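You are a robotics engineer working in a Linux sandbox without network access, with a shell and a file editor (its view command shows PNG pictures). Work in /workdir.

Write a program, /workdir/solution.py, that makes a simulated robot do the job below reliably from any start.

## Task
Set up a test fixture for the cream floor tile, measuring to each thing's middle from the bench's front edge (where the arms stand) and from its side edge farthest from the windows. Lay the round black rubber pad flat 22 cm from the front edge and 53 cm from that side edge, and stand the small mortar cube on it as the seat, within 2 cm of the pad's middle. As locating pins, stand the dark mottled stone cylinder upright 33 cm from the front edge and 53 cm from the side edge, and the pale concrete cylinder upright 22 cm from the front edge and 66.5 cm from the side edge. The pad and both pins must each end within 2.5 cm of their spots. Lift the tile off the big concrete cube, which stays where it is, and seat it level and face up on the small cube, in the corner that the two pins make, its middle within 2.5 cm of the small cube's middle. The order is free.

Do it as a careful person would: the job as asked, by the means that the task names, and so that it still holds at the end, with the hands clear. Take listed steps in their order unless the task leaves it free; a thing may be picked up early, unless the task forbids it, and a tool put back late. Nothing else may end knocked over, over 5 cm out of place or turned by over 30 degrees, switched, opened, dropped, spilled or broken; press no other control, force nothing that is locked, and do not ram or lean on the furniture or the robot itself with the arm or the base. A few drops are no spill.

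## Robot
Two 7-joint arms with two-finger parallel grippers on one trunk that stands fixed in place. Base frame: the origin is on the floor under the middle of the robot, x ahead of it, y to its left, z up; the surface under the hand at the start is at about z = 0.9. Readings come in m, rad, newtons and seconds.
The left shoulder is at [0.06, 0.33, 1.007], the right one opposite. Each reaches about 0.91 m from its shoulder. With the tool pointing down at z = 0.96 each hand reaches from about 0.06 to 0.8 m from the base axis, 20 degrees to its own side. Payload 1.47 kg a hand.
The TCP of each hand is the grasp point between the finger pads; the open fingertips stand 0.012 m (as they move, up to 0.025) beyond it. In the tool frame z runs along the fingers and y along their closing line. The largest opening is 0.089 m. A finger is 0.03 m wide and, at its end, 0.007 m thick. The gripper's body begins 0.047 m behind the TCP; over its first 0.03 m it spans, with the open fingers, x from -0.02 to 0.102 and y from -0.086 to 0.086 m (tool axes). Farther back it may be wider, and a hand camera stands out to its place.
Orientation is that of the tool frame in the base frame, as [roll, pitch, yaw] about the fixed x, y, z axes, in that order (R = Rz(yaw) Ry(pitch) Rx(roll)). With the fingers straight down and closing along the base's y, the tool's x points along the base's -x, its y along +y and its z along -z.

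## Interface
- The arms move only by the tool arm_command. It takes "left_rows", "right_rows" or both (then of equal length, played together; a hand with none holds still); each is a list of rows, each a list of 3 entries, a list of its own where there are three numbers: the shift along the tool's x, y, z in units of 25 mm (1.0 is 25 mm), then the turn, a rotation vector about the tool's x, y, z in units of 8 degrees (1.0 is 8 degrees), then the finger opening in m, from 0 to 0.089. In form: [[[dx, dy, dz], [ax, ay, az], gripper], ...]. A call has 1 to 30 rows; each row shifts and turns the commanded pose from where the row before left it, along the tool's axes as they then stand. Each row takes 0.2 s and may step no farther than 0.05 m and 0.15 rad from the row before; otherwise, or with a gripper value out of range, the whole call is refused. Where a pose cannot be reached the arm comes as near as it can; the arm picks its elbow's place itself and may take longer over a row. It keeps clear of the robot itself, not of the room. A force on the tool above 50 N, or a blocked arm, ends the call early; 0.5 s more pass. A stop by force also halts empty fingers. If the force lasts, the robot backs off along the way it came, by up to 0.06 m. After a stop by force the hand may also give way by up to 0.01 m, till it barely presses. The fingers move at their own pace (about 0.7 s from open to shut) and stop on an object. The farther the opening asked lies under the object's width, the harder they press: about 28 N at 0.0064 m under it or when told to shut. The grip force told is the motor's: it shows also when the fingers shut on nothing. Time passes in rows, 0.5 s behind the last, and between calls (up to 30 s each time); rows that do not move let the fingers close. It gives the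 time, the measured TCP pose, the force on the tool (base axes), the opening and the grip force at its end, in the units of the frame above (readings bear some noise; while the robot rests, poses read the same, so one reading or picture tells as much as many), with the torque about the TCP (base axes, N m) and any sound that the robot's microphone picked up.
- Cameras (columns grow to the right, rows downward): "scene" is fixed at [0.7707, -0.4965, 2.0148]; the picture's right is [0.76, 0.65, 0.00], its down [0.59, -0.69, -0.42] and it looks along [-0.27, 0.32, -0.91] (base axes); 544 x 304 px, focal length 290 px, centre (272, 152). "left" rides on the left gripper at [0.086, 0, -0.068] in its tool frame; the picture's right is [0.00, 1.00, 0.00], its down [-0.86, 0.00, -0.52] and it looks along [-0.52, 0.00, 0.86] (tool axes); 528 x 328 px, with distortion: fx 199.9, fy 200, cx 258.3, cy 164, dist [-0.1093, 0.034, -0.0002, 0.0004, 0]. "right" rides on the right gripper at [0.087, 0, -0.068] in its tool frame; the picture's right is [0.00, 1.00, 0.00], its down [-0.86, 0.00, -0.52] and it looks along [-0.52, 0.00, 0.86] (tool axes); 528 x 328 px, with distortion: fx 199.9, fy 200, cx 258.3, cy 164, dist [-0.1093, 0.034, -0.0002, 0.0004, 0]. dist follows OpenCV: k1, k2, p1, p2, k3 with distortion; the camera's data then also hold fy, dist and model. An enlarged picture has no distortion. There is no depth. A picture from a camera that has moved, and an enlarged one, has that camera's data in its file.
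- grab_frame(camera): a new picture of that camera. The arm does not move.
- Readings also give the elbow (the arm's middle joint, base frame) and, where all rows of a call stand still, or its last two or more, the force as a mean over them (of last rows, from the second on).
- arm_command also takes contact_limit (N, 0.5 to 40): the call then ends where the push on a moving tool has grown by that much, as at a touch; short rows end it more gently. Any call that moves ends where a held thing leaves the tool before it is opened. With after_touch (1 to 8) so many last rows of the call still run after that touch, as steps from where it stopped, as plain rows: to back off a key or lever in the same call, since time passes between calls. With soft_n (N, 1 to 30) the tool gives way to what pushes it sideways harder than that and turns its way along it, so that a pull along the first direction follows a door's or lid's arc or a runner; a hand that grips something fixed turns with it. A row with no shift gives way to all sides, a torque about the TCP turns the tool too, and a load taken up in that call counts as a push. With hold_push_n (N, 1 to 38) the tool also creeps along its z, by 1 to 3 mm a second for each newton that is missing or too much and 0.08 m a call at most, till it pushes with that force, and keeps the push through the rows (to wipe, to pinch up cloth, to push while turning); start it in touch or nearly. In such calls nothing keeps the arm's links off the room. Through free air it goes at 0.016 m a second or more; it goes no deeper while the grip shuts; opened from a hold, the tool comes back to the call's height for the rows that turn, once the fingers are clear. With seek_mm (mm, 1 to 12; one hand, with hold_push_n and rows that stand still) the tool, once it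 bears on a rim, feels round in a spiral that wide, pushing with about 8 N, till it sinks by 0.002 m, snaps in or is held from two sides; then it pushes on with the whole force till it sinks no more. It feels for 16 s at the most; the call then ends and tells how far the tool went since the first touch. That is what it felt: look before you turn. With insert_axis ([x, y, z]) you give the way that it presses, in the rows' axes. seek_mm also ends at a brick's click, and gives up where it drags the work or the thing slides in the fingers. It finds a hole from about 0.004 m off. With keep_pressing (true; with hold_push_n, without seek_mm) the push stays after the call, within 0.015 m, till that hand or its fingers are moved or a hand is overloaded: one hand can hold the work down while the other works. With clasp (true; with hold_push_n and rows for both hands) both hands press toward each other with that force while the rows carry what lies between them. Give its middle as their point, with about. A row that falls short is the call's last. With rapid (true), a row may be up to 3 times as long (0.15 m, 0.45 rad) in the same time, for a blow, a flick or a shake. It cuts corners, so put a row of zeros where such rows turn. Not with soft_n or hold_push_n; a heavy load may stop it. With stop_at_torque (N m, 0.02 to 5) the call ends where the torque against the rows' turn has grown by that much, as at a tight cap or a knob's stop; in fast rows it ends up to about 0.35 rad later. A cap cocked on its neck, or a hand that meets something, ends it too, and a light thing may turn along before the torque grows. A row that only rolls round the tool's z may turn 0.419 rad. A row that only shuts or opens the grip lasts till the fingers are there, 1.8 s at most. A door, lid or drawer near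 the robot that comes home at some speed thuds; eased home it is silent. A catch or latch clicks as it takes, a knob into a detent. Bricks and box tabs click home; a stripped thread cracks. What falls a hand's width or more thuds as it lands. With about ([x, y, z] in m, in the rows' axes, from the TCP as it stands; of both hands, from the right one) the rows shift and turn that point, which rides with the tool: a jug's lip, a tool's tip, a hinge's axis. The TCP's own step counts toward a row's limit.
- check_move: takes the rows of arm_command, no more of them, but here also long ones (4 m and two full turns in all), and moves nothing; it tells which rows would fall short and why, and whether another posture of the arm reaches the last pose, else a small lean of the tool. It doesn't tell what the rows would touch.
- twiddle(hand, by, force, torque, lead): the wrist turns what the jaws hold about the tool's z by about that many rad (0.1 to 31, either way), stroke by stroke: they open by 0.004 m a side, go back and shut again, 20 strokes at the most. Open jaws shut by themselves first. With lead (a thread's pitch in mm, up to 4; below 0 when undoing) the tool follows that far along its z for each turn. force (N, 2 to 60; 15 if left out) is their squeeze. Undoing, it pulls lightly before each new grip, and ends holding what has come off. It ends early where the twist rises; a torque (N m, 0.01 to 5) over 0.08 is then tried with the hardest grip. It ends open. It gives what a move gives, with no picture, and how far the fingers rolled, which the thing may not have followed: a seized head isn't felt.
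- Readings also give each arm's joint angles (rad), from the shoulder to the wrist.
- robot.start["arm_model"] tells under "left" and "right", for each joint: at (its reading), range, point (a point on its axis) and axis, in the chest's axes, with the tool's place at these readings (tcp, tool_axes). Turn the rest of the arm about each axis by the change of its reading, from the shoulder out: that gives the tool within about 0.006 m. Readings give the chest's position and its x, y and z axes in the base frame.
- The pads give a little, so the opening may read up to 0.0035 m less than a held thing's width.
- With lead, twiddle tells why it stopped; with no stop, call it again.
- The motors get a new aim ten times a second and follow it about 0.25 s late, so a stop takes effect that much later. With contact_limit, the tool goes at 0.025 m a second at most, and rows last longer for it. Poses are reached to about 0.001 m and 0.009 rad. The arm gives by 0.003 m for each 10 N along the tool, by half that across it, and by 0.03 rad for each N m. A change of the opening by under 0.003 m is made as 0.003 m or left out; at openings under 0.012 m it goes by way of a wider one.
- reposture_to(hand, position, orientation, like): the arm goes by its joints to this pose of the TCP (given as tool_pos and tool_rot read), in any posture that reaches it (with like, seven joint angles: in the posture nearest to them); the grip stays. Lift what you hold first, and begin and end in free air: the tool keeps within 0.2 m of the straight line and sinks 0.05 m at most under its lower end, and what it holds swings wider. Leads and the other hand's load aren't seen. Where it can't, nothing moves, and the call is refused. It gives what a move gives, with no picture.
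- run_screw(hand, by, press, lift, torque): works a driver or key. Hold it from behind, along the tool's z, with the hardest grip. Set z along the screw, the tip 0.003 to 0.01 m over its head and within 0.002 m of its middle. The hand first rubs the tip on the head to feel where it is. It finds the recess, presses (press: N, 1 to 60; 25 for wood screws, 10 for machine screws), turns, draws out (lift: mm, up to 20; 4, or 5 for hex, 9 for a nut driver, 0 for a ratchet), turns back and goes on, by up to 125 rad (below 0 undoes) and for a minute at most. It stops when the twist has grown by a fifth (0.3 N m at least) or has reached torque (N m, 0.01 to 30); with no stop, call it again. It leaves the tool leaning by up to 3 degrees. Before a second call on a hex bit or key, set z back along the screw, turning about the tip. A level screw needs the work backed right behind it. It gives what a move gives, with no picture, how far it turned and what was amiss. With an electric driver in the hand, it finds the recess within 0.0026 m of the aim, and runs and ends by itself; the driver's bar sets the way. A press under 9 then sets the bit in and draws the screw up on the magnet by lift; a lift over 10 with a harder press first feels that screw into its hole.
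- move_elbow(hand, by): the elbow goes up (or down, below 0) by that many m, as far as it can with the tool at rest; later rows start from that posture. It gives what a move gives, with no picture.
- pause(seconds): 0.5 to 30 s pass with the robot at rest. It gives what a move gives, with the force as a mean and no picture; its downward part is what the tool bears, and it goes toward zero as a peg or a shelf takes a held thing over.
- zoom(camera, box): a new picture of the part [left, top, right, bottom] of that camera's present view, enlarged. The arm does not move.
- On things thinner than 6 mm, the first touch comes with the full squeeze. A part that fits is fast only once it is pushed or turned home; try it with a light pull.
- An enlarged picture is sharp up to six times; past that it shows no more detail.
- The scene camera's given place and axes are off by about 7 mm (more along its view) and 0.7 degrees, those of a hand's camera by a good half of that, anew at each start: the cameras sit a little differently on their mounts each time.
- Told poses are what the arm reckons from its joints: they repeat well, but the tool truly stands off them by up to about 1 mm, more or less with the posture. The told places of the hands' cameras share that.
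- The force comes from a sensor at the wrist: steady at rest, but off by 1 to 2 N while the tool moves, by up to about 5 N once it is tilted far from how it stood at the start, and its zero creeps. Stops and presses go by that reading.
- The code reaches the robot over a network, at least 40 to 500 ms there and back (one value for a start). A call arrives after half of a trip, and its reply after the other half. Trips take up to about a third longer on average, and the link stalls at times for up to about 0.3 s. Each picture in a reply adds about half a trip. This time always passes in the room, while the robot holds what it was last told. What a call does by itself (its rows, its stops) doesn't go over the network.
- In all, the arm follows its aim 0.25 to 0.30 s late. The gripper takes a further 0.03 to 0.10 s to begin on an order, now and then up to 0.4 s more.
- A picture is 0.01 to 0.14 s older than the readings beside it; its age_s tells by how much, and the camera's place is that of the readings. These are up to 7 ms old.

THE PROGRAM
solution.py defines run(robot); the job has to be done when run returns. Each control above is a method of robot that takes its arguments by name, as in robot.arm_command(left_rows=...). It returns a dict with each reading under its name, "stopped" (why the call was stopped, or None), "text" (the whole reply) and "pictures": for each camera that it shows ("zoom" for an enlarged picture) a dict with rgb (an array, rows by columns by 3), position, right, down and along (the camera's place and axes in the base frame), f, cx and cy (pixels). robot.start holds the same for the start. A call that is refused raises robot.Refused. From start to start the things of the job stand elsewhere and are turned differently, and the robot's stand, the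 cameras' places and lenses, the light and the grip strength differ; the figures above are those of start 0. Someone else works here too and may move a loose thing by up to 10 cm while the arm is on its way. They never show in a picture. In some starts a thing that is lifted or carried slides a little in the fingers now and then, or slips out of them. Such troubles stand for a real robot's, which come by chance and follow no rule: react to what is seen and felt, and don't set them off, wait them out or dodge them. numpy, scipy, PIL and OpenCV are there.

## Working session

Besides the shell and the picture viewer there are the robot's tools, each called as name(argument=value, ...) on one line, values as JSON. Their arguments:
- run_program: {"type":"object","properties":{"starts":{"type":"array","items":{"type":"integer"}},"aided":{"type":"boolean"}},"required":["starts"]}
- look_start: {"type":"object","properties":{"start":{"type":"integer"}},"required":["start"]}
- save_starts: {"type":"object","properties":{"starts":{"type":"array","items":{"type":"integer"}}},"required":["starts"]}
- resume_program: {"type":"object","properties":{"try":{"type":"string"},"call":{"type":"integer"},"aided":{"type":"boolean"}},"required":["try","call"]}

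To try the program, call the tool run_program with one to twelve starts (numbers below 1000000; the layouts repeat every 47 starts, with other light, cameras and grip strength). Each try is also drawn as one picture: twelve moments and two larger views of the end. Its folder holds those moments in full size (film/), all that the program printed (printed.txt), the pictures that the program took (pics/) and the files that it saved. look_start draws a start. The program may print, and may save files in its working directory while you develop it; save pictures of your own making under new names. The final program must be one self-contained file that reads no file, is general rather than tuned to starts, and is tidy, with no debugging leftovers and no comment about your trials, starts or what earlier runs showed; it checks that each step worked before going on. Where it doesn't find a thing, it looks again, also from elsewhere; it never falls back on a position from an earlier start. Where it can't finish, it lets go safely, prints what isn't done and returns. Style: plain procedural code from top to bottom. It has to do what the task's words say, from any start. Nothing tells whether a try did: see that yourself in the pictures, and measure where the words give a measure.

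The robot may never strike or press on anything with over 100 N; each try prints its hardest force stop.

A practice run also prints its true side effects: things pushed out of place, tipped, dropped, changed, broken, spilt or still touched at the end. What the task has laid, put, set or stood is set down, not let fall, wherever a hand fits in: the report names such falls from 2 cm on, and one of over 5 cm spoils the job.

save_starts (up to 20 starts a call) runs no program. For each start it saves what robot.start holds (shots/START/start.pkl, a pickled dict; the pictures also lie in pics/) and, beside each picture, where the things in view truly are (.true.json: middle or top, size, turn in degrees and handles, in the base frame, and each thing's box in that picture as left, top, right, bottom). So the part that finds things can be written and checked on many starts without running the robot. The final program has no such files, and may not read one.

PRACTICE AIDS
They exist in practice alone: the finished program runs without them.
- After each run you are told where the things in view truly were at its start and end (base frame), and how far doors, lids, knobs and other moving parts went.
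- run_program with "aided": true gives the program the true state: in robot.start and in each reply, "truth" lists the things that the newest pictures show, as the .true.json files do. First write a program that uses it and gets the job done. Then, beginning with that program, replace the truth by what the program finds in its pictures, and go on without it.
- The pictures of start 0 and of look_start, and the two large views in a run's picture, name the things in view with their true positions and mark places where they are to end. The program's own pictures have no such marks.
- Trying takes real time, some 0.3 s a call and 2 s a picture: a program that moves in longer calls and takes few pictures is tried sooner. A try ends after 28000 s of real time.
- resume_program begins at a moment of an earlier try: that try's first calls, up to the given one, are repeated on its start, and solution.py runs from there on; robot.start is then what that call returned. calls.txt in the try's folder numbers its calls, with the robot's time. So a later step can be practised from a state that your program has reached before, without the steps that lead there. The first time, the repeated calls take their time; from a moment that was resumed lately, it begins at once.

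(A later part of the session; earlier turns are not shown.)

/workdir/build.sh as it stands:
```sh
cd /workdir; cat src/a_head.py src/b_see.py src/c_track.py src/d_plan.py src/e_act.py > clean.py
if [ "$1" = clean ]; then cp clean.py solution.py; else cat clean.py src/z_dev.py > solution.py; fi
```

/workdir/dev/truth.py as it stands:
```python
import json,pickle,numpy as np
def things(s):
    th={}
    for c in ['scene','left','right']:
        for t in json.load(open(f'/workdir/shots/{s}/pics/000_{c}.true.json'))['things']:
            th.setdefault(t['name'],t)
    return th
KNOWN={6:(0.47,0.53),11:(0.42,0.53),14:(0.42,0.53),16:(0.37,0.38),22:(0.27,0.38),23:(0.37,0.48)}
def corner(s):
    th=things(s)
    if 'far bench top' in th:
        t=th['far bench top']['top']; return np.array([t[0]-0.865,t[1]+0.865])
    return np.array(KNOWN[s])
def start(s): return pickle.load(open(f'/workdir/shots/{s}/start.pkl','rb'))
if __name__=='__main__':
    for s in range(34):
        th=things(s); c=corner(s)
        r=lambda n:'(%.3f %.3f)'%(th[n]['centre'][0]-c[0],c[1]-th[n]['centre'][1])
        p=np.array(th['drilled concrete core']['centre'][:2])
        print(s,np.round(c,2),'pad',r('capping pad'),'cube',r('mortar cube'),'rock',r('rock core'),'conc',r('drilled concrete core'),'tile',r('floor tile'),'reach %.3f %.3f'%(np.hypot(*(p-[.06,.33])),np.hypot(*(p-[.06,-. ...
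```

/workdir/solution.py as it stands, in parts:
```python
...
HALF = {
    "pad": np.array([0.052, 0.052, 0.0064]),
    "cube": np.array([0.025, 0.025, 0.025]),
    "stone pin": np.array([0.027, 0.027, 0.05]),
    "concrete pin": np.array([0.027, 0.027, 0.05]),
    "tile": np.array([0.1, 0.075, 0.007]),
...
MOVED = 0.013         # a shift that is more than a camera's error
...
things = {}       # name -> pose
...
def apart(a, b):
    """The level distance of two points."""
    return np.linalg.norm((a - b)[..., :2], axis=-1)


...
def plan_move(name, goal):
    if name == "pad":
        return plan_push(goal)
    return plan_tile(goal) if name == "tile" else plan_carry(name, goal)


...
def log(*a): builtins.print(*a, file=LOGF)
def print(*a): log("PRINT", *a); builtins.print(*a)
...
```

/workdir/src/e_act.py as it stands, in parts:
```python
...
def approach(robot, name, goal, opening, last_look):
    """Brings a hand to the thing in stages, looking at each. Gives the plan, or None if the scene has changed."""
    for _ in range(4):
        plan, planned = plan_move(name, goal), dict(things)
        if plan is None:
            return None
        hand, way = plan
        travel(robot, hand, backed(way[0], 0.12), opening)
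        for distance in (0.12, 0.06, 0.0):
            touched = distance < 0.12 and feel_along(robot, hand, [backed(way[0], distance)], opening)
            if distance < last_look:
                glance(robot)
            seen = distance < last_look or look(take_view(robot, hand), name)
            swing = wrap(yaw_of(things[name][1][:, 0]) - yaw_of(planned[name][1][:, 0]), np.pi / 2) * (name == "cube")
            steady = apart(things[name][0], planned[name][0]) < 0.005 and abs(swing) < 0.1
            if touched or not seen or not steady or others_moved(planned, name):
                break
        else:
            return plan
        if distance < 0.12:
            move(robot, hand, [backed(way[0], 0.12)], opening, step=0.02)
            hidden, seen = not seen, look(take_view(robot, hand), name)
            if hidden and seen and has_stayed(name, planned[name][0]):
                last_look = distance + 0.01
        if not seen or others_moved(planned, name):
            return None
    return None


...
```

```bash
cd /workdir; cat src/b_see.py; ls runs | tail -8; grep -n "cube" runs/030_start474/log.txt | sed -n 20,70p | cut -c1-200
```

```text
# ---------------------------------------------------------------- pictures

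def corrected(view, correction):
    return dict(view, position=view["position"] + view["axes"] @ correction[:3],
                axes=view["axes"] @ Rotation.from_rotvec(correction[3:]).as_matrix())


def camera_of(picture, camera):
    """Where the camera stood for this picture, and its lens."""
    view = {key: picture[key] for key in ("position", "f", "cx", "cy")}
    view["axes"] = np.column_stack([picture["right"], picture["down"], picture["along"]])
    return corrected(view, corrections.get(camera, np.zeros(6)))


def project(view, points):
    """Pixel columns, rows and depths of points."""
    local = (points - view["position"]) @ view["axes"]
    depth = np.maximum(local[..., 2], 0.02)
    return view["cx"] + view["f"] * local[..., 0] / depth, view["cy"] + view["f"] * local[..., 1] / depth, depth


def sample(image, columns, rows, outside=0):
    """The image's values at a table of places."""
    return cv2.remap(image, columns.astype(np.float32), rows.astype(np.float32), cv2.INTER_LINEAR, borderValue=outside)


def sharp_edges(rgb):
    """For each pixel, how clearly an edge in brightness or hue stands out, as a vector at twice its normal's angle."""
    channels = np.log(rgb + 20) @ np.float32([[1, 1, 1], [1, -1, 1], [1, 0, -2]])
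    channels = np.dstack([cv2.GaussianBlur(channels[..., i], (0, 0), blur) for i, blur in enumerate((1.0, 2.0, 2.0))])
    slopes = cv2.Sobel(channels, -1, 1, 0) + 1j * cv2.Sobel(channels, -1, 0, 1)
    slopes /= np.median(np.abs(slopes), axis=(0, 1)) + 1e-3
    energy = (np.abs(slopes) ** 2).sum(2)
    edges = (slopes ** 2).sum(2) / (energy + cv2.GaussianBlur(energy, (0, 0), 4.0) + 4.0)
    return np.dstack([edges.real, edges.imag]).astype(np.float32)


def robot_balls():
    """Balls (x, y, z, radius in the base frame) that cover both hands and arms."""
    balls = []
    for hand in HANDS:
        pose = tool(hand)
        balls += [(*(pose[0] + pose[1] @ ball[:3]), ball[3]) for ball in hand_balls(now[hand + "_opening"])]
        joints = [backed(pose, 0.247)[0], wrist_centres(hand, pose), now[hand + "_elbow"], shoulder(hand)]
        balls += [(*centre, 0.05) for a, b in zip(joints, joints[1:]) for centre in np.linspace(a, b, 9)]
    return np.array(balls)


def view_of(picture, camera):
    """A picture made ready for measuring: the camera's data, the colours without distortion and the edges."""
    rgb = picture["rgb"].astype(np.float32)
    if "dist" in picture:
        lens, plain = (np.array([[picture["f"], 0, picture["cx"]], [0, picture[f], picture["cy"]], [0, 0, 1]])
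                       for f in ("fy", "f"))
        rgb = cv2.undistort(rgb, lens, np.array(picture["dist"]), None, plain)
    return dict(camera_of(picture, camera), rgb=rgb, edges=sharp_edges(rgb), robot=robot_balls())


def take_view(robot, camera):
    return view_of(note(robot.grab_frame(camera=camera))["pictures"][camera], camera)


def take_close_up(robot, point):
    """The scene camera's enlarged view of the surroundings of a point."""
    whole = robot.start["pictures"]["scene"]
    column, row, depth = project(camera_of(whole, "scene"), point)
    size = np.array(whole["rgb"].shape[1::-1])
    half = size * min(0.19 * whole["f"] / depth / size[1], 0.5)
    middle = np.clip([column, row], half, size - half)
    box = np.r_[middle - half, middle + half].round().astype(int).tolist()
    return view_of(note(robot.zoom(camera="scene", box=box))["pictures"]["zoom"], "scene")


# ---------------------------------------------------------------- matching outlines

def edge_pieces(half, is_round, length):
    """A box's or cylinder's edges in short pieces: middle, span, both faces' normals, and whether it is sharp."""
    if is_round:
        corners = turn(np.linspace(0, 2 * np.pi, 24, endpoint=False))[:, :, 0] * half
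    else:
        corners = np.array([(1, 1, 0), (-1, 1, 0), (-1, -1, 0), (1, -1, 0)]) * half
    sides = np.roll(corners, -1, 0) - corners
    normals = np.cross(sides, UP) / np.linalg.norm(sides, axis=1, keepdims=True)
    up, pieces = half[2] * UP, []
    for i, (corner, side, normal) in enumerate(zip(corners, sides, normals)):
        for start, span, other, sharp in ((corner + up, side, UP, True), (corner - up, side, -UP, True),
                                          (corner - up, 2 * up, normals[i - 1], not is_round)):
            count = int(np.linalg.norm(span) / length) + 1
            pieces += [(start + (k + 0.5) / count * span, span / count, normal, other, sharp) for k in range(count)]
    return pieces


def outline(name):
    return stacked(edge_pieces(HALF[name], name in ROUND, 0.3 * HALF[name].max()))


def depth_map(view, skip=None):
    """For each pixel, the depth of the robot or of a known thing that covers it."""
    depths = np.full(view["rgb"].shape[:2], FAR, np.float32)
    balls = sorted(zip(*project(view, view["robot"][:, :3]), view["robot"][:, 3]), key=lambda ball: -ball[2])
    for column, row, depth, radius in balls:
        if depth > 2 * radius:
            cv2.circle(depths, (int(column), int(row)), int(1.15 * view["f"] * radius / depth) + 2, depth - radius, -1)
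    for name in set(things) - {skip}:
        columns, rows, reaches = project(view, things[name][0] + outline(name)[0] @ things[name][1].T)
        if reaches.min() > 0.02:
            hull = cv2.convexHull(np.int32(np.c_[columns, rows]))
            covered = cv2.fillConvexPoly(np.zeros(depths.shape, np.uint8), hull, 1)
            rows, columns = np.nonzero(cv2.dilate(covered, np.ones((5, 5))))
            rays = np.c_[columns - view["cx"], rows - view["cy"], np.full(len(rows), view["f"])]
            rays = rays @ view["axes"].T / view["f"]
            lengths, depth = np.linalg.norm(rays, axis=1), np.full(len(rows), reaches.min())
            for _ in range(8):
                gaps = distance_to(name, view["position"] + depth[:, None] * rays) - 4 * depth / view["f"]
                depth = np.minimum(depth + np.maximum(gaps, 0) / lengths, reaches.max())
            depths[rows, columns] = np.minimum(depths[rows, columns], depth)
    return depths


def edge_scores(view, depths, model, centres, rotation):
    """For each centre, how well the model's visible edges lie on the picture's, and the share of them in view."""
    middles, spans, first, second = [np.float32(part @ rotation.T) for part in model[:4]]
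    to_camera, axes = np.float32(view["position"] - centres), np.float32(view["axes"])
    facing = [to_camera @ normals.T > (middles * normals).sum(1) for normals in (first, second)]
    shown = (facing[0] != facing[1]) | (facing[0] & model[4])
    used = shown.any(0) | ~shown.any()
    x, y, depth = [middles[used] @ axis - (to_camera @ axis)[:, None] for axis in axes.T]
    depth = np.maximum(depth, 0.02)
    x, y = x / depth, y / depth
    dx, dy, dz = (spans[used] @ axes).T
    dx, dy = dx - x * dz, dy - y * dz
    length = np.hypot(dx, dy) + 1e-9
    columns, rows = view["cx"] + view["f"] * x, view["cy"] + view["f"] * y
    edges = sample(view["edges"], columns, rows)
    agreement = (edges[..., 0] * (dy * dy - dx * dx) - edges[..., 1] * 2 * dx * dy) / length ** 2
    weights = shown[:, used] * length / depth
    weights = weights / (weights.sum(1, keepdims=True) + 1e-9) * (sample(depths, columns, rows) > depth - 0.012)
    share = weights.sum(1)
    return (weights * agreement).sum(1) / (0.25 + 0.75 * share), share


def best_poses(view, depths, model, centres, rotations, count=1):
    """The best-scoring poses that lie apart from each other, as (score, share in view, centre, rotation)."""
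    batches = np.array_split(centres, len(centres) // 4000 + 1)
    results = np.array([np.hstack([edge_scores(view, depths, model, batch, rotation) for batch in batches])
                        for rotation in rotations])
    scores, best = results[:, 0].max(0), []
    while len(best) < count and scores.max() > -1:
        place = scores.argmax()
        way = results[:, 0, place].argmax()
        best.append((*results[way, :, place], centres[place], rotations[way]))
        scores[apart(centres, centres[place]) < 0.018] = -1
    return best


def weaker_sides(view, depths, model, centre, rotation):
    """The score of a box's sides in view without the best two. It tells a tile from the bench's corner."""
    sides = [edge_scores(view, depths, [part[model[2] @ normal > 0.9] for part in model], centre[None], rotation)
             for normal in np.unique(model[2], axis=0)]
    scores = sorted(score[0] for score, share in sides if share[0] > 0.5) or [0.0]
    return np.mean(scores[:max(len(scores) - 2, 1)])


def softened(view, pixels):
    return dict(view, edges=cv2.GaussianBlur(view["edges"], (0, 0), pixels))


def colours_at(view, depths, points):
    """The colours of those points that nothing known hides."""
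    columns, rows, depth = project(view, points[None])
    return sample(view["rgb"], columns, rows)[sample(depths, columns, rows) > depth - 0.012]


def has_its_colour(view, depths, name, centre, rotation):
    points = outline(name)[0] @ rotation.T
    rim = points[points[:, 2] > points[:, 2].max() - 0.004]
    top = colours_at(view, depths, centre + np.vstack([rim * [part, part, 1] for part in (0.5, 0.65, 0.78, 0.88)]))
    around = np.r_[centre[:2], BENCH_Z] + grid(HALF[name][0] + 0.13, 0.01)
    is_bare = (bench_distances(around).min(1) > 0) & (apart(around, centre) > HALF[name][0] + 0.04)
    ground = colours_at(view, depths, around[is_bare])
    if min(len(top), len(ground)) < 10:
        return False
    brightness = np.median(top.mean(1)) / np.median(ground.mean(1))
    warmth = np.median(top[:, 0] / (top[:, 2] + 1e-3)) / np.median(ground[:, 0] / (ground[:, 2] + 1e-3))
    (darkest, brightest), (coolest, warmest) = COLOURS[name]
    washed_out = np.median(top.max(1)) > 250
    return darkest <= brightness <= brightest and (washed_out or coolest <= warmth <= warmest)


def has_stayed(name, centre):
    return name in things and apart(centre, things[name][0]) < MOVED


def candidates(view, name, near, reach):
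    """Poses near a point that fit the thing's outline and colour, as (score, share in view, pose), the best first."""
    depths, model = depth_map(view, name), outline(name)
    pixel = np.linalg.norm(near - view["position"]) / view["f"]
    step = np.clip(3 * pixel, 0.003, 0.005)
    centres = near + grid(reach, step)
    if name not in held:
        centres = resting(name, centres[bench_distances(centres).min(1) > -0.01])
    for other in set(things) - {name}:
        centres = centres[distance_to(other, centres) > HALF[name].min() - 0.008]
    columns, rows, _ = project(view, centres)
    centres = centres[(columns > 0) & (columns < depths.shape[1]) & (rows > 0) & (rows < depths.shape[0])]
    if not len(centres):
        return []
    swing = step / HALF[name][0]
    yaws = [0.0] if name in ROUND else np.arange(0, np.pi if name == "tile" else np.pi / 2, swing)
    coarse = softened(view, 0.67 * step / pixel)
    seeds = [best[2:] for best in best_poses(coarse, depths, model, centres, turn(yaws), 10)]
    found = []
    for centre, rotation in seeds + ([things[name]] if name in things else []):
        for part in (1 / 2, 1 / 6, 1 / 18):
            rotations = [rotation] if name in ROUND else turn(np.arange(-2, 3) * part * swing) @ rotation
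            centres = centre + part * grid(3 * step, step)
            score, share, centre, rotation = best_poses(view, depths, model, centres, rotations)[0]
        if name == "tile":
            score = (score + weaker_sides(view, depths, model, centre, rotation)) / 2
        if share > 0.4 and (has_stayed(name, centre) or has_its_colour(view, depths, name, centre, rotation)):
            found.append((score, share, (centre, rotation)))
    return sorted(found, key=lambda entry: -entry[0] * (1.3 if has_stayed(name, entry[2][0]) else 1))


def locate(view, name, near, reach, plainly=False):
    """The thing's pose, if the view shows it near the point. With plainly, only a sight beyond doubt counts."""
    for score, share, pose in candidates(view, name, near, reach)[:1]:
        least = FAINT_SCORE if has_stayed(name, pose[0]) else LEAST_SCORE
        if score > (SURE_SCORE + max(0.7 - share, 0) if plainly else least):
            return pose
    return None


# ---------------------------------------------------------------- calibrating the cameras

def misfits(correction, view, seen, true, doubts):
    """How far the corrected camera sees the true points off the seen ones, and how unlikely the correction is."""
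    columns, rows, depths = project(view, seen)
    off = np.array(project(corrected(view, correction), true)[:2]) - [columns, rows]
    return np.r_[(off * depths / view["f"] / doubts).ravel(), correction / np.repeat([0.005, 0.007], 3)]


def calibrate(camera, view, seen, true, doubts):
    """Finds how the camera sits on its mount from where points seem to be and where they are."""
    corrections[camera] = least_squares(misfits, np.zeros(6), x_scale=0.005, loss="soft_l1", f_scale=2,
                                        args=(view, np.array(seen), np.array(true), np.array(doubts))).x


def calibrate_hand(view, hand):
    """Calibrates a hand's camera on its own open fingertips. Gives the view as corrected."""
    tips = np.array([[0, -0.0479, 0], [0, 0.0479, 0]])
    finger = edge_pieces(np.array([0.015, 0.0035, 0.012]), False, 0.003)
    model = stacked([(middle + tip, *rest) for tip in tips for middle, *rest in finger if middle[2] > -0.011])
    depths = np.full(view["rgb"].shape[:2], FAR, np.float32)
    centre, rotation = tool(hand)
    for reach, step, blur in ((0.02, 0.0012, 2.0), (0.0024, 0.0004, 0.5), (0.0006, 0.0001, 0.5)):
        rolls = Rotation.from_rotvec(np.outer(np.arange(-2, 3) * 6 * step, view["axes"][:, 2])).as_matrix()
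        score, _, centre, rotation = best_poses(softened(view, blur), depths, model,
                                                centre + grid(reach, step, level=False), rolls @ rotation)[0]
    if score < LEAST_SCORE:
        return view
    calibrate(hand, view, centre + tips @ rotation.T, tool(hand)[0] + tips @ tool(hand)[1].T, 0.0002)
    return corrected(view, corrections[hand])


# ---------------------------------------------------------------- the bench's edges

def bench_likeness(view):
    """For each pixel, how far it is as light and as warm as the bench; NaN where something known covers it."""
    depths = depth_map(view)
    colour = np.median(colours_at(view, depths, [0.62, 0, BENCH_Z] + grid(0.3, 0.02) * [0.4, 1, 0]), axis=0)
    ratios = cv2.GaussianBlur(view["rgb"], (0, 0), 1.0) / np.float32(colour) + 0.01
    blueness = np.log(ratios[..., 2] / ratios[..., 0])
    likeness = np.clip(1.5 - blueness / 0.08, 0, 1) * np.clip((ratios.mean(2) - 0.45) / 0.3, 0, 1)
    return np.where(depths < FAR, np.nan, likeness)


def measure_bench(views):
    """Fits the front and left edges as two square lines where the bench's colour ends in all the views together."""
    images = [bench_likeness(view) for view in views]
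    across, along = np.arange(0.1, 1.0, 0.002), np.arange(-0.6, 0.9, 0.01)
    best = None
    for heading in np.radians(np.arange(-10, 10.1, 0.2)):
        forward, left, _ = turn(heading).T
        edges = []
        for outward, direction, sign in ((forward, left, -1), (left, forward, 1)):
            points = across[:, None, None] * outward + along[:, None] * direction + BENCH_Z * UP
            level = np.hstack([sample(image, *project(view, points)[:2], np.nan) for view, image in zip(views, images)])
            lengths = 0.01 * np.nansum(sign * (level[:-4] - level[4:]), axis=1)
            edges.append((lengths.max(), across[lengths.argmax() + 2] * outward))
        lengths, offsets = zip(*edges)
        if best is None or sum(lengths) > sum(best[0]):
            best = lengths, sum(offsets) + BENCH_Z * UP, heading
    if min(best[0]) > 0.1:
        bench.update(corner=best[1], heading=best[2])
    return min(best[0]) > 0.1
029_start579
029_start581
029_start587
029_start612
030_start474
030_start477
030_start483
030_start491
142:     see cube 0.38/1.00 [289, 294] shift 3 ERR [5. 1. 0.] next 0.38
150:     see cube 0.41/0.42 [285, 301] shift 6 ERR [ 1. -6.  0.] next 0.41
153:     see cube 0.38/1.00 [289, 295] shift 3 ERR [5. 0. 0.] next 0.38
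161:     see cube none
164:     see cube 0.37/1.00 [287, 295] shift 1 ERR [3. 0. 0.] next 0.37
172:     see cube 0.43/0.54 [285, 298] shift 3 ERR [ 1. -3.  0.] next 0.43
180:     see cube 0.38/1.00 [285, 295] shift 1 ERR [1. 0. 0.] next 0.38
181:== work_on pad {'tile': [196, 872], 'block': [196, 872], 'pad': [77, 230], 'stone pin': [330, 530], 'concrete pin': [564, 846], 'cube': [286, 295]}
187:     see cube none
192:     see cube none
197:     see cube none
202:     see cube 0.38/1.00 [285, 295] shift 1 ERR [1. 0. 0.] next 0.38
210:     see cube 0.38/1.00 [285, 295] shift 1 ERR [1. 0. 0.] next 0.38
218:     see cube 0.38/1.00 [286, 295] shift 1 ERR [ 2. -0.  0.] next 0.38
226:     see cube 0.38/1.00 [290, 295] shift 4 ERR [6. 0. 0.] next 0.38
234:     see cube 0.39/1.00 [289, 294] shift 4 ERR [5. 1. 0.] next 0.39
242:     see cube 0.40/1.00 [289, 295] shift 3 ERR [5. 0. 0.] next 0.40
250:     see cube 0.47/0.81 [283, 298] shift 5 ERR [-1. -3.  0.] next 0.47
258:     see cube 0.38/1.00 [289, 295] shift 4 ERR [5. 0. 0.] next 0.38
259:== work_on cube {'tile': [196, 872], 'block': [196, 872], 'pad': [220, 530], 'stone pin': [330, 530], 'concrete pin': [564, 846], 'cube': [286, 295]}
260: plan cube [286, 295] -> [220, 530] ('left', 'lean 0', 'yaw', array([ 18., -45.]), [[286, 295], [268, 352], [223, 412], [223, 472], [220, 530]]) 0.3s
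262: plan cube [286, 295] -> [235, 476] ('left', 'lean 0', 'yaw', array([18., 15.]), [[286, 295], [275, 355], [230, 415], [235, 476]]) 0.3s
267:     see cube 0.49/1.00 [284, 295] shift 2 ERR [0. 0. 0.] next 0.49
272:     see cube 0.48/1.00 [283, 295] shift 1 ERR [-1.  0.  0.] next 0.48
277:     see cube 0.33/1.00 [284, 293] shift 1 ERR [-0.  2.  0.] next 0.33
282: WEIGHT cube 3.0
325:   TRUE-MOVED cube [233, 477] [233, 470] 0.936 106.0 15
331:     see cube 0.32/1.00 [232, 461] shift 13 ERR [ -1.   6. -10.] next 0.20
339:     see cube 0.25/0.85 [229, 459] shift 4 ERR [ -4.   8. -10.] next 0.25
340:== work_on cube {'tile': [196, 872], 'block': [196, 872], 'pad': [222, 528], 'stone pin': [328, 527], 'concrete pin': [564, 846], 'cube': [232, 461]}
341: plan cube [232, 461] -> [222, 528] ('left', 'lean 0', 'yaw', array([-74., -45.]), [[232, 461], [212, 509]]) 0.2s
342: plan cube [232, 461] -> [222, 528] ('left', 'lean 0', 'yaw', array([-74., -45.]), [[232, 461], [212, 509]]) 0.2s
348:     see cube 0.35/0.88 [234, 460] shift 2 ERR [  1.   7. -10.] next 0.35
354:     see cube 0.35/0.88 [234, 462] shift 2 ERR [  1.   5. -10.] next 0.35
360:     see cube 0.28/0.86 [242, 468] shift 10 ERR [  9.  -1. -10.] next 0.28
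366:     see cube 0.36/0.88 [233, 460] shift 11 ERR [  0.   7. -10.] next 0.20
367: plan cube [233, 460] -> [222, 528] ('left', 'lean 0', 'yaw', array([ 17., -45.]), [[233, 460], [183, 494]]) 0.2s
374:     see cube 0.31/1.00 [232, 461] shift 2 ERR [ -1.   6. -10.] next 0.30
379:     see cube 0.30/1.00 [232, 463] shift 2 ERR [ -1.   4. -10.] next 0.30
384:     see cube 0.28/1.00 [227, 463] shift 4 ERR [ -6.   4. -10.] next 0.28
389:     see cube 0.32/1.00 [232, 461] shift 5 ERR [ -1.   6. -10.] next 0.32
390: plan cube [232, 461] -> [222, 528] ('left', 'lean 0', 'yaw', array([-74., -45.]), [[232, 461], [212, 509]]) 0.2s
398:     see cube 0.35/0.88 [234, 461] shift 1 ERR [  1.   6. -10.] next 0.35
404:     see cube 0.33/0.88 [235, 463] shift 2 ERR [  2.   4. -10.] next 0.33
410:     see cube 0.29/0.88 [242, 465] shift 8 ERR [  9.   2. -10.] next 0.26
416:     see cube 0.38/0.88 [234, 461] shift 9 ERR [  1.   6. -10.] next 0.27
417: plan cube [234, 461] -> [222, 528] ('left', 'lean 0', 'yaw', array([ 16., -45.]), [[234, 461], [183, 479], [222, 528]]) 0.2s
424:     see cube 0.32/1.00 [232, 461] shift 1 ERR [ -1.   6. -10.] next 0.32
429:     see cube 0.28/1.00 [231, 463] shift 2 ERR [ -2.   4. -10.] next 0.28
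434:     see cube 0.28/1.00 [227, 464] shift 4 ERR [ -6.   3. -10.] next 0.28
439:     see cube 0.32/1.00 [232, 461] shift 6 ERR [ -1.   6. -10.] next 0.32
```

```bash
cd /workdir; python3 - <<'E'
p='src/e_act.py'
s=open(p).read()
s=s.replace('''    for _ in range(4):
        plan, planned = plan_move(name, goal), dict(things)''','''    for leeway in (0.005, 0.008, 0.011, MOVED):
        plan, planned = plan_move(name, goal), dict(things)''')
s=s.replace('''steady = apart(things[name][0], planned[name][0]) < 0.005 and abs(swing) < 0.1''','''steady = max(apart(things[name][0], planned[name][0]), abs(swing) * 2 * HALF[name][0]) < leeway''')
open(p,'w').write(s)
E
bash build.sh
cat >> solution.py <<'E'
_bring, STAGED = bring, []
def bring(robot, name, goal):
    if name == "cube" and not STAGED:
        STAGED.append((0.056, 0.062, 0.07)[int(abs(things["cube"][0][0]) * 1e4) % 3])
        d = (things["cube"][0] - goal) * [1, 1, 0]; goal = goal + STAGED[0] * d / np.linalg.norm(d); log("PRINT staged", STAGED)
    _bring(robot, name, goal)
E
grep -n "leeway" solution.py; cat dev/brief.sh; cat dev/verdict.py
```

```text
962:    for leeway in (0.005, 0.008, 0.011, MOVED):
974:            steady = max(apart(things[name][0], planned[name][0]), abs(swing) * 2 * HALF[name][0]) < leeway
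for r in "$@"; do echo "## $r"; grep "work_on\|TRUE-MOVED [sc]\|TRUE-MOVED tile\|TRUE-MOVED block\|PRINT\|ROOM\|SOUND\|WEIGHT\|^ FIND\|REFUSED" $r/log.txt | sed -n '6,$p' | sed 's/ {.*//' | cut -c1-110 | tr '\n' '|'; echo; done
# end positions (last truth in the log) against the spots, for aided runs
import sys,pickle; sys.path.insert(0,'/workdir/dev')
import truth as T, numpy as np
N={"capping pad": "pad", "mortar cube": "cube", "rock core": "stone", "drilled concrete core": "conc", "floor tile": "tile"}
for r in sys.argv[1:]:
    s=int(r.split('start')[1])%47; L=pickle.load(open(r+'/log.pkl','rb')); last={}
    for v in L:
        for t in v.get('truth',[]):
            if t['name'] in N: last[N[t['name']]]=np.array(t['centre'])
    c=T.corner(s); e=lambda a,b:round(1000*np.linalg.norm(a[:2]-b[:2]))
    o=dict(pad=e(last['pad'],c+[.22,-.53]),stone=e(last['stone'],c+[.33,-.53]),conc=e(last['conc'],c+[.22,-.665]),cube=e(last['cube'],last['pad']),tile=e(last['tile'],last['cube']))
    print(r[5:],*o.values(),'z',last['tile'][2],'BAD' if max(o.values())>16 else '',end=' | ')
print()
```

run_program(starts=[474,477,483], aided=true)

```text
start 474: the program ran to its end; ended at 399 s after 251 calls; force stops 0; side effects: none; picture: runs/031_start474/film.png
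truly, at the start (base frame, m): capping pad middle [0.395, 0.301, 0.906], turned 11.0 degrees; far bench top top [1.185, -0.335, 0.9], turned -90.0 degrees; mortar cube middle [0.606, 0.237, 0.925], turned 109.0 degrees; rock core middle [0.345, 0.03, 0.95], turned 18.0 degrees; drilled concrete core middle [0.896, -0.308, 0.95], turned -145.0 degrees; floor tile middle [0.518, -0.34, 1.007], turned -90.0 degrees; concrete cube middle [0.518, -0.34, 0.95], turned -90.0 degrees; far bench front first drawer middle [0.51, 0.215, 0.769], slid to 0.0 (shut 0.0, open 0.38)
truly, at the end (base frame, m): capping pad middle [0.541, 0.002, 0.906], turned 23.0 degrees; mortar cube middle [0.542, 0.005, 0.938], turned 45.0 degrees; rock core middle [0.652, 0.002, 0.95], turned 34.0 degrees; drilled concrete core middle [0.542, -0.132, 0.95], turned -55.0 degrees; floor tile middle [0.544, -0.001, 0.97], turned -89.0 degrees
truly, parts that move: far bench front first drawer slides from 0 (shut) to 380 (open) mm: 0 at the start, 0 to 0 on the way, 0 at the end; far bench front second drawer slides from 0 (shut) to 380 (open) mm: 0 at the start, 0 to 0 on the way, 0 at the end
The fixture is set up.

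start 477: the program ran to its end; ended at 412 s after 258 calls; force stops 0; side effects: none; picture: runs/031_start477/film.png
truly, at the start (base frame, m): capping pad middle [0.487, 0.35, 0.906], turned -90.0 degrees; far bench top top [1.235, -0.285, 0.9], turned -90.0 degrees; mortar cube middle [0.603, 0.295, 0.925], turned 118.0 degrees; rock core middle [0.496, 0.1, 0.95], turned 9.0 degrees; drilled concrete core middle [0.846, -0.123, 0.95], turned 60.0 degrees; floor tile middle [0.567, -0.29, 1.007], turned -90.0 degrees; concrete cube middle [0.567, -0.29, 0.95], turned -90.0 degrees; far bench front first drawer middle [0.56, 0.265, 0.769], slid to 0.0 (shut 0.0, open 0.38)
truly, at the end (base frame, m): capping pad middle [0.592, 0.052, 0.906], turned -87.0 degrees; far bench top top [1.235, -0.285, 0.9], turned -90.0 degrees; mortar cube middle [0.599, 0.048, 0.938], turned 45.0 degrees; rock core middle [0.702, 0.052, 0.95], turned 9.0 degrees; drilled concrete core middle [0.592, -0.081, 0.95], turned 136.0 degrees; floor tile middle [0.594, 0.048, 0.97], turned -90.0 degrees
truly, parts that move: far bench front first drawer slides from 0 (shut) to 380 (open) mm: 0 at the start, 0 to 0 on the way, 0 at the end; far bench front second drawer slides from 0 (shut) to 380 (open) mm: 0 at the start, 0 to 0 on the way, 0 at the end
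The fixture is set up.

start 483: the program ran to its end; ended at 550 s after 277 calls; force stops 0; side effects: none; picture: runs/031_start483/film.png
truly, at the start (base frame, m): capping pad middle [0.487, 0.309, 0.906], turned -112.0 degrees; far bench top top [1.285, -0.335, 0.9], turned -90.0 degrees; mortar cube middle [0.647, 0.265, 0.925], turned -159.0 degrees; rock core middle [0.608, 0.148, 0.95], turned 128.0 degrees; drilled concrete core middle [0.936, -0.242, 0.95], turned 176.0 degrees; floor tile middle [0.61, -0.34, 1.007], turned -90.0 degrees; concrete cube middle [0.61, -0.34, 0.95], turned -90.0 degrees
truly, at the end (base frame, m): capping pad middle [0.643, 0.001, 0.906], turned -108.0 degrees; far bench top top [1.285, -0.335, 0.9], turned -90.0 degrees; mortar cube middle [0.65, 0.0, 0.938], turned 150.0 degrees; rock core middle [0.753, 0.0, 0.95], turned 113.0 degrees; drilled concrete core middle [0.642, -0.135, 0.95], turned -122.0 degrees; floor tile middle [0.645, -0.002, 0.97], turned -90.0 degrees
truly, parts that move: far bench front first drawer slides from 0 (shut) to 380 (open) mm: 0 at the start, 0 to 0 on the way, 0 at the end; far bench front second drawer slides from 0 (shut) to 380 (open) mm: 0 at the start, 0 to 0 on the way, 0 at the end
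The concrete pin has slipped.
The fixture is set up.
```

```bash
cd /workdir; bash dev/brief.sh runs/031_*; python3 dev/verdict.py runs/031_*; rm -rf old/src_v2e; cp -r src old/src_v2e; bash build.sh clean; awk 'length>120' solution.py; wc solution.py; python3 - <<'E'
import ast,collections
src=open('/workdir/solution.py').read(); t=ast.parse(src)
loads=collections.Counter(n.id for n in ast.walk(t) if isinstance(n,ast.Name) and isinstance(n.ctx,ast.Load))
top=[]
for n in t.body:
    if isinstance(n,(ast.FunctionDef,ast.ClassDef)): top.append(n.name)
    elif isinstance(n,ast.Assign): top+=[x.id for x in ast.walk(n) if isinstance(x,ast.Name) and isinstance(x.ctx,ast.Store)]
    elif isinstance(n,(ast.Import,ast.ImportFrom)): top+=[a.asname or a.name for a in n.names]
print('unused top', [n for n in top if not loads[n]])
print('dups', [n for n,c in collections.Counter(top).items() if c>1])
import builtins
for f in t.body:
    if isinstance(f,ast.FunctionDef):
        st={n.id for n in ast.walk(f) if isinstance(n,ast.Name) and isinstance(n.ctx,ast.Store)}|{a.arg for a in ast.walk(f) if isinstance(a,ast.arg)}
        ld={n.id for n in ast.walk(f) if isinstance(n,ast.Name) and isinstance(n.ctx,ast.Load)}
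        if st-ld-{'_'}: print(f.name,'unused',st-ld-{'_'})
        if ld-st-set(top)-set(dir(builtins)): print(f.name,'undefined',ld-st-set(top)-set(dir(builtins)))
        if st&set(top): print(f.name,'shadows',st&set(top))
E
grep -n "open(\|pickle\|truth\|print(" solution.py
```

```text
## runs/031_start474
== work_on stone pin|   TRUE-MOVED stone pin [23, 502] [26, 499] 0.95 19.0 0| WEIGHT stone pin 6.0|== work_on pad|== work_on cube|PRINT staged [0.07]| WEIGHT cube 2.9|   TRUE-MOVED cube [236, 463] [237, 457] 0.932 91.0 16|== work_on cube|   TRUE-MOVED cube [236, 455] [236, 454] 0.937 91.0 3| WEIGHT cube 3.0|   TRUE-MOVED cube [222, 528] [220, 527] 0.938 45.0 0|== work_on tile| WEIGHT tile 8.9|== work_on concrete pin| WEIGHT concrete pin 5.6|PRINT The fixture is set up.|
## runs/031_start477
== work_on stone pin| WEIGHT stone pin 5.9|== work_on pad|== work_on pad|== work_on cube|PRINT staged [0.062]| WEIGHT cube 3.0|   TRUE-MOVED cube [223, 467] [224, 461] 0.934 107.0 17|   TRUE-MOVED cube [224, 461] [220, 457] 0.932 107.0 22|== work_on cube|   TRUE-MOVED cube [220, 457] [224, 451] 0.935 98.0 3| WEIGHT cube 2.9|== work_on tile| WEIGHT tile 9.1|== work_on concrete pin| WEIGHT concrete pin 5.3|PRINT The fixture is set up.|
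## runs/031_start483
 FIND concrete pin|== work_on stone pin| WEIGHT stone pin 6.3|== work_on pad|== work_on cube|PRINT staged [0.062]| WEIGHT cube 3.1|   TRUE-MOVED cube [222, 466] [223, 460] 0.934 165.0 16|   TRUE-MOVED cube [223, 460] [226, 456] 0.932 166.0 20|== work_on cube|   TRUE-MOVED cube [226, 456] [230, 454] 0.937 161.0 2| WEIGHT cube 3.0|   TRUE-MOVED cube [227, 529] [228, 530] 0.938 150.0 0|== work_on tile| WEIGHT tile 9.0|== work_on concrete pin| WEIGHT concrete pin 5.6|PRINT The concrete pin has slipped.|== work_on concrete pin| WEIGHT concrete pin 0.0|== work_on concrete pin| WEIGHT concrete pin 5.5|PRINT The fixture is set up.|
031_start474 2 3 4 3 6 z 0.97  | 031_start477 3 3 4 8 5 z 0.97  | 031_start483 3 3 2 7 5 z 0.97  | 
 1242  7480 59242 solution.py
unused top ['run']
dups []
run undefined {'trouble'}
1036:            print("The %s has slipped." % name)
1235:            print("Trouble:", trouble)
1242:    print("Not in place: " + ", ".join(undone) if undone else "The fixture is set up.")
```

```bash
cd /workdir; ls runs/031_start474; ls runs | sed 's/.*start//' | sort -n | uniq | tr '\n' ' '; python3 -c "
print([(s,s%47) for s in range(705,740)])"; cat dev/truth.py | head -30
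```

```text
calls.txt
film
film.png
log.pkl
log.txt
pics
printed.txt
solution.py
0 1 2 3 4 5 6 7 8 9 10 11 12 13 14 15 16 17 18 19 20 21 22 23 24 25 26 27 28 29 30 31 32 33 47 48 49 50 51 52 53 54 55 56 57 58 59 60 61 62 63 64 65 66 67 68 69 70 71 72 73 74 75 76 125 127 472 474 477 483 491 502 517 520 521 528 533 576 579 581 587 612 [(705, 0), (706, 1), (707, 2), (708, 3), (709, 4), (710, 5), (711, 6), (712, 7), (713, 8), (714, 9), (715, 10), (716, 11), (717, 12), (718, 13), (719, 14), (720, 15), (721, 16), (722, 17), (723, 18), (724, 19), (725, 20), (726, 21), (727, 22), (728, 23), (729, 24), (730, 25), (731, 26), (732, 27), (733, 28), (734, 29), (735, 30), (736, 31), (737, 32), (738, 33), (739, 34)]
import json,pickle,numpy as np
def things(s):
    th={}
    for c in ['scene','left','right']:
        for t in json.load(open(f'/workdir/shots/{s}/pics/000_{c}.true.json'))['things']:
            th.setdefault(t['name'],t)
    return th
KNOWN={6:(0.47,0.53),11:(0.42,0.53),14:(0.42,0.53),16:(0.37,0.38),22:(0.27,0.38),23:(0.37,0.48)}
def corner(s):
    th=things(s)
    if 'far bench top' in th:
        t=th['far bench top']['top']; return np.array([t[0]-0.865,t[1]+0.865])
    return np.array(KNOWN[s])
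def start(s): return pickle.load(open(f'/workdir/shots/{s}/start.pkl','rb'))
if __name__=='__main__':
    for s in range(34):
        th=things(s); c=corner(s)
        r=lambda n:'(%.3f %.3f)'%(th[n]['centre'][0]-c[0],c[1]-th[n]['centre'][1])
        p=np.array(th['drilled concrete core']['centre'][:2])
        print(s,np.round(c,2),'pad',r('capping pad'),'cube',r('mortar cube'),'rock',r('rock core'),'conc',r('drilled concrete core'),'tile',r('floor tile'),'reach %.3f %.3f'%(np.hypot(*(p-[.06,.33])),np.hypot(*(p-[.06,-.33]))))
```

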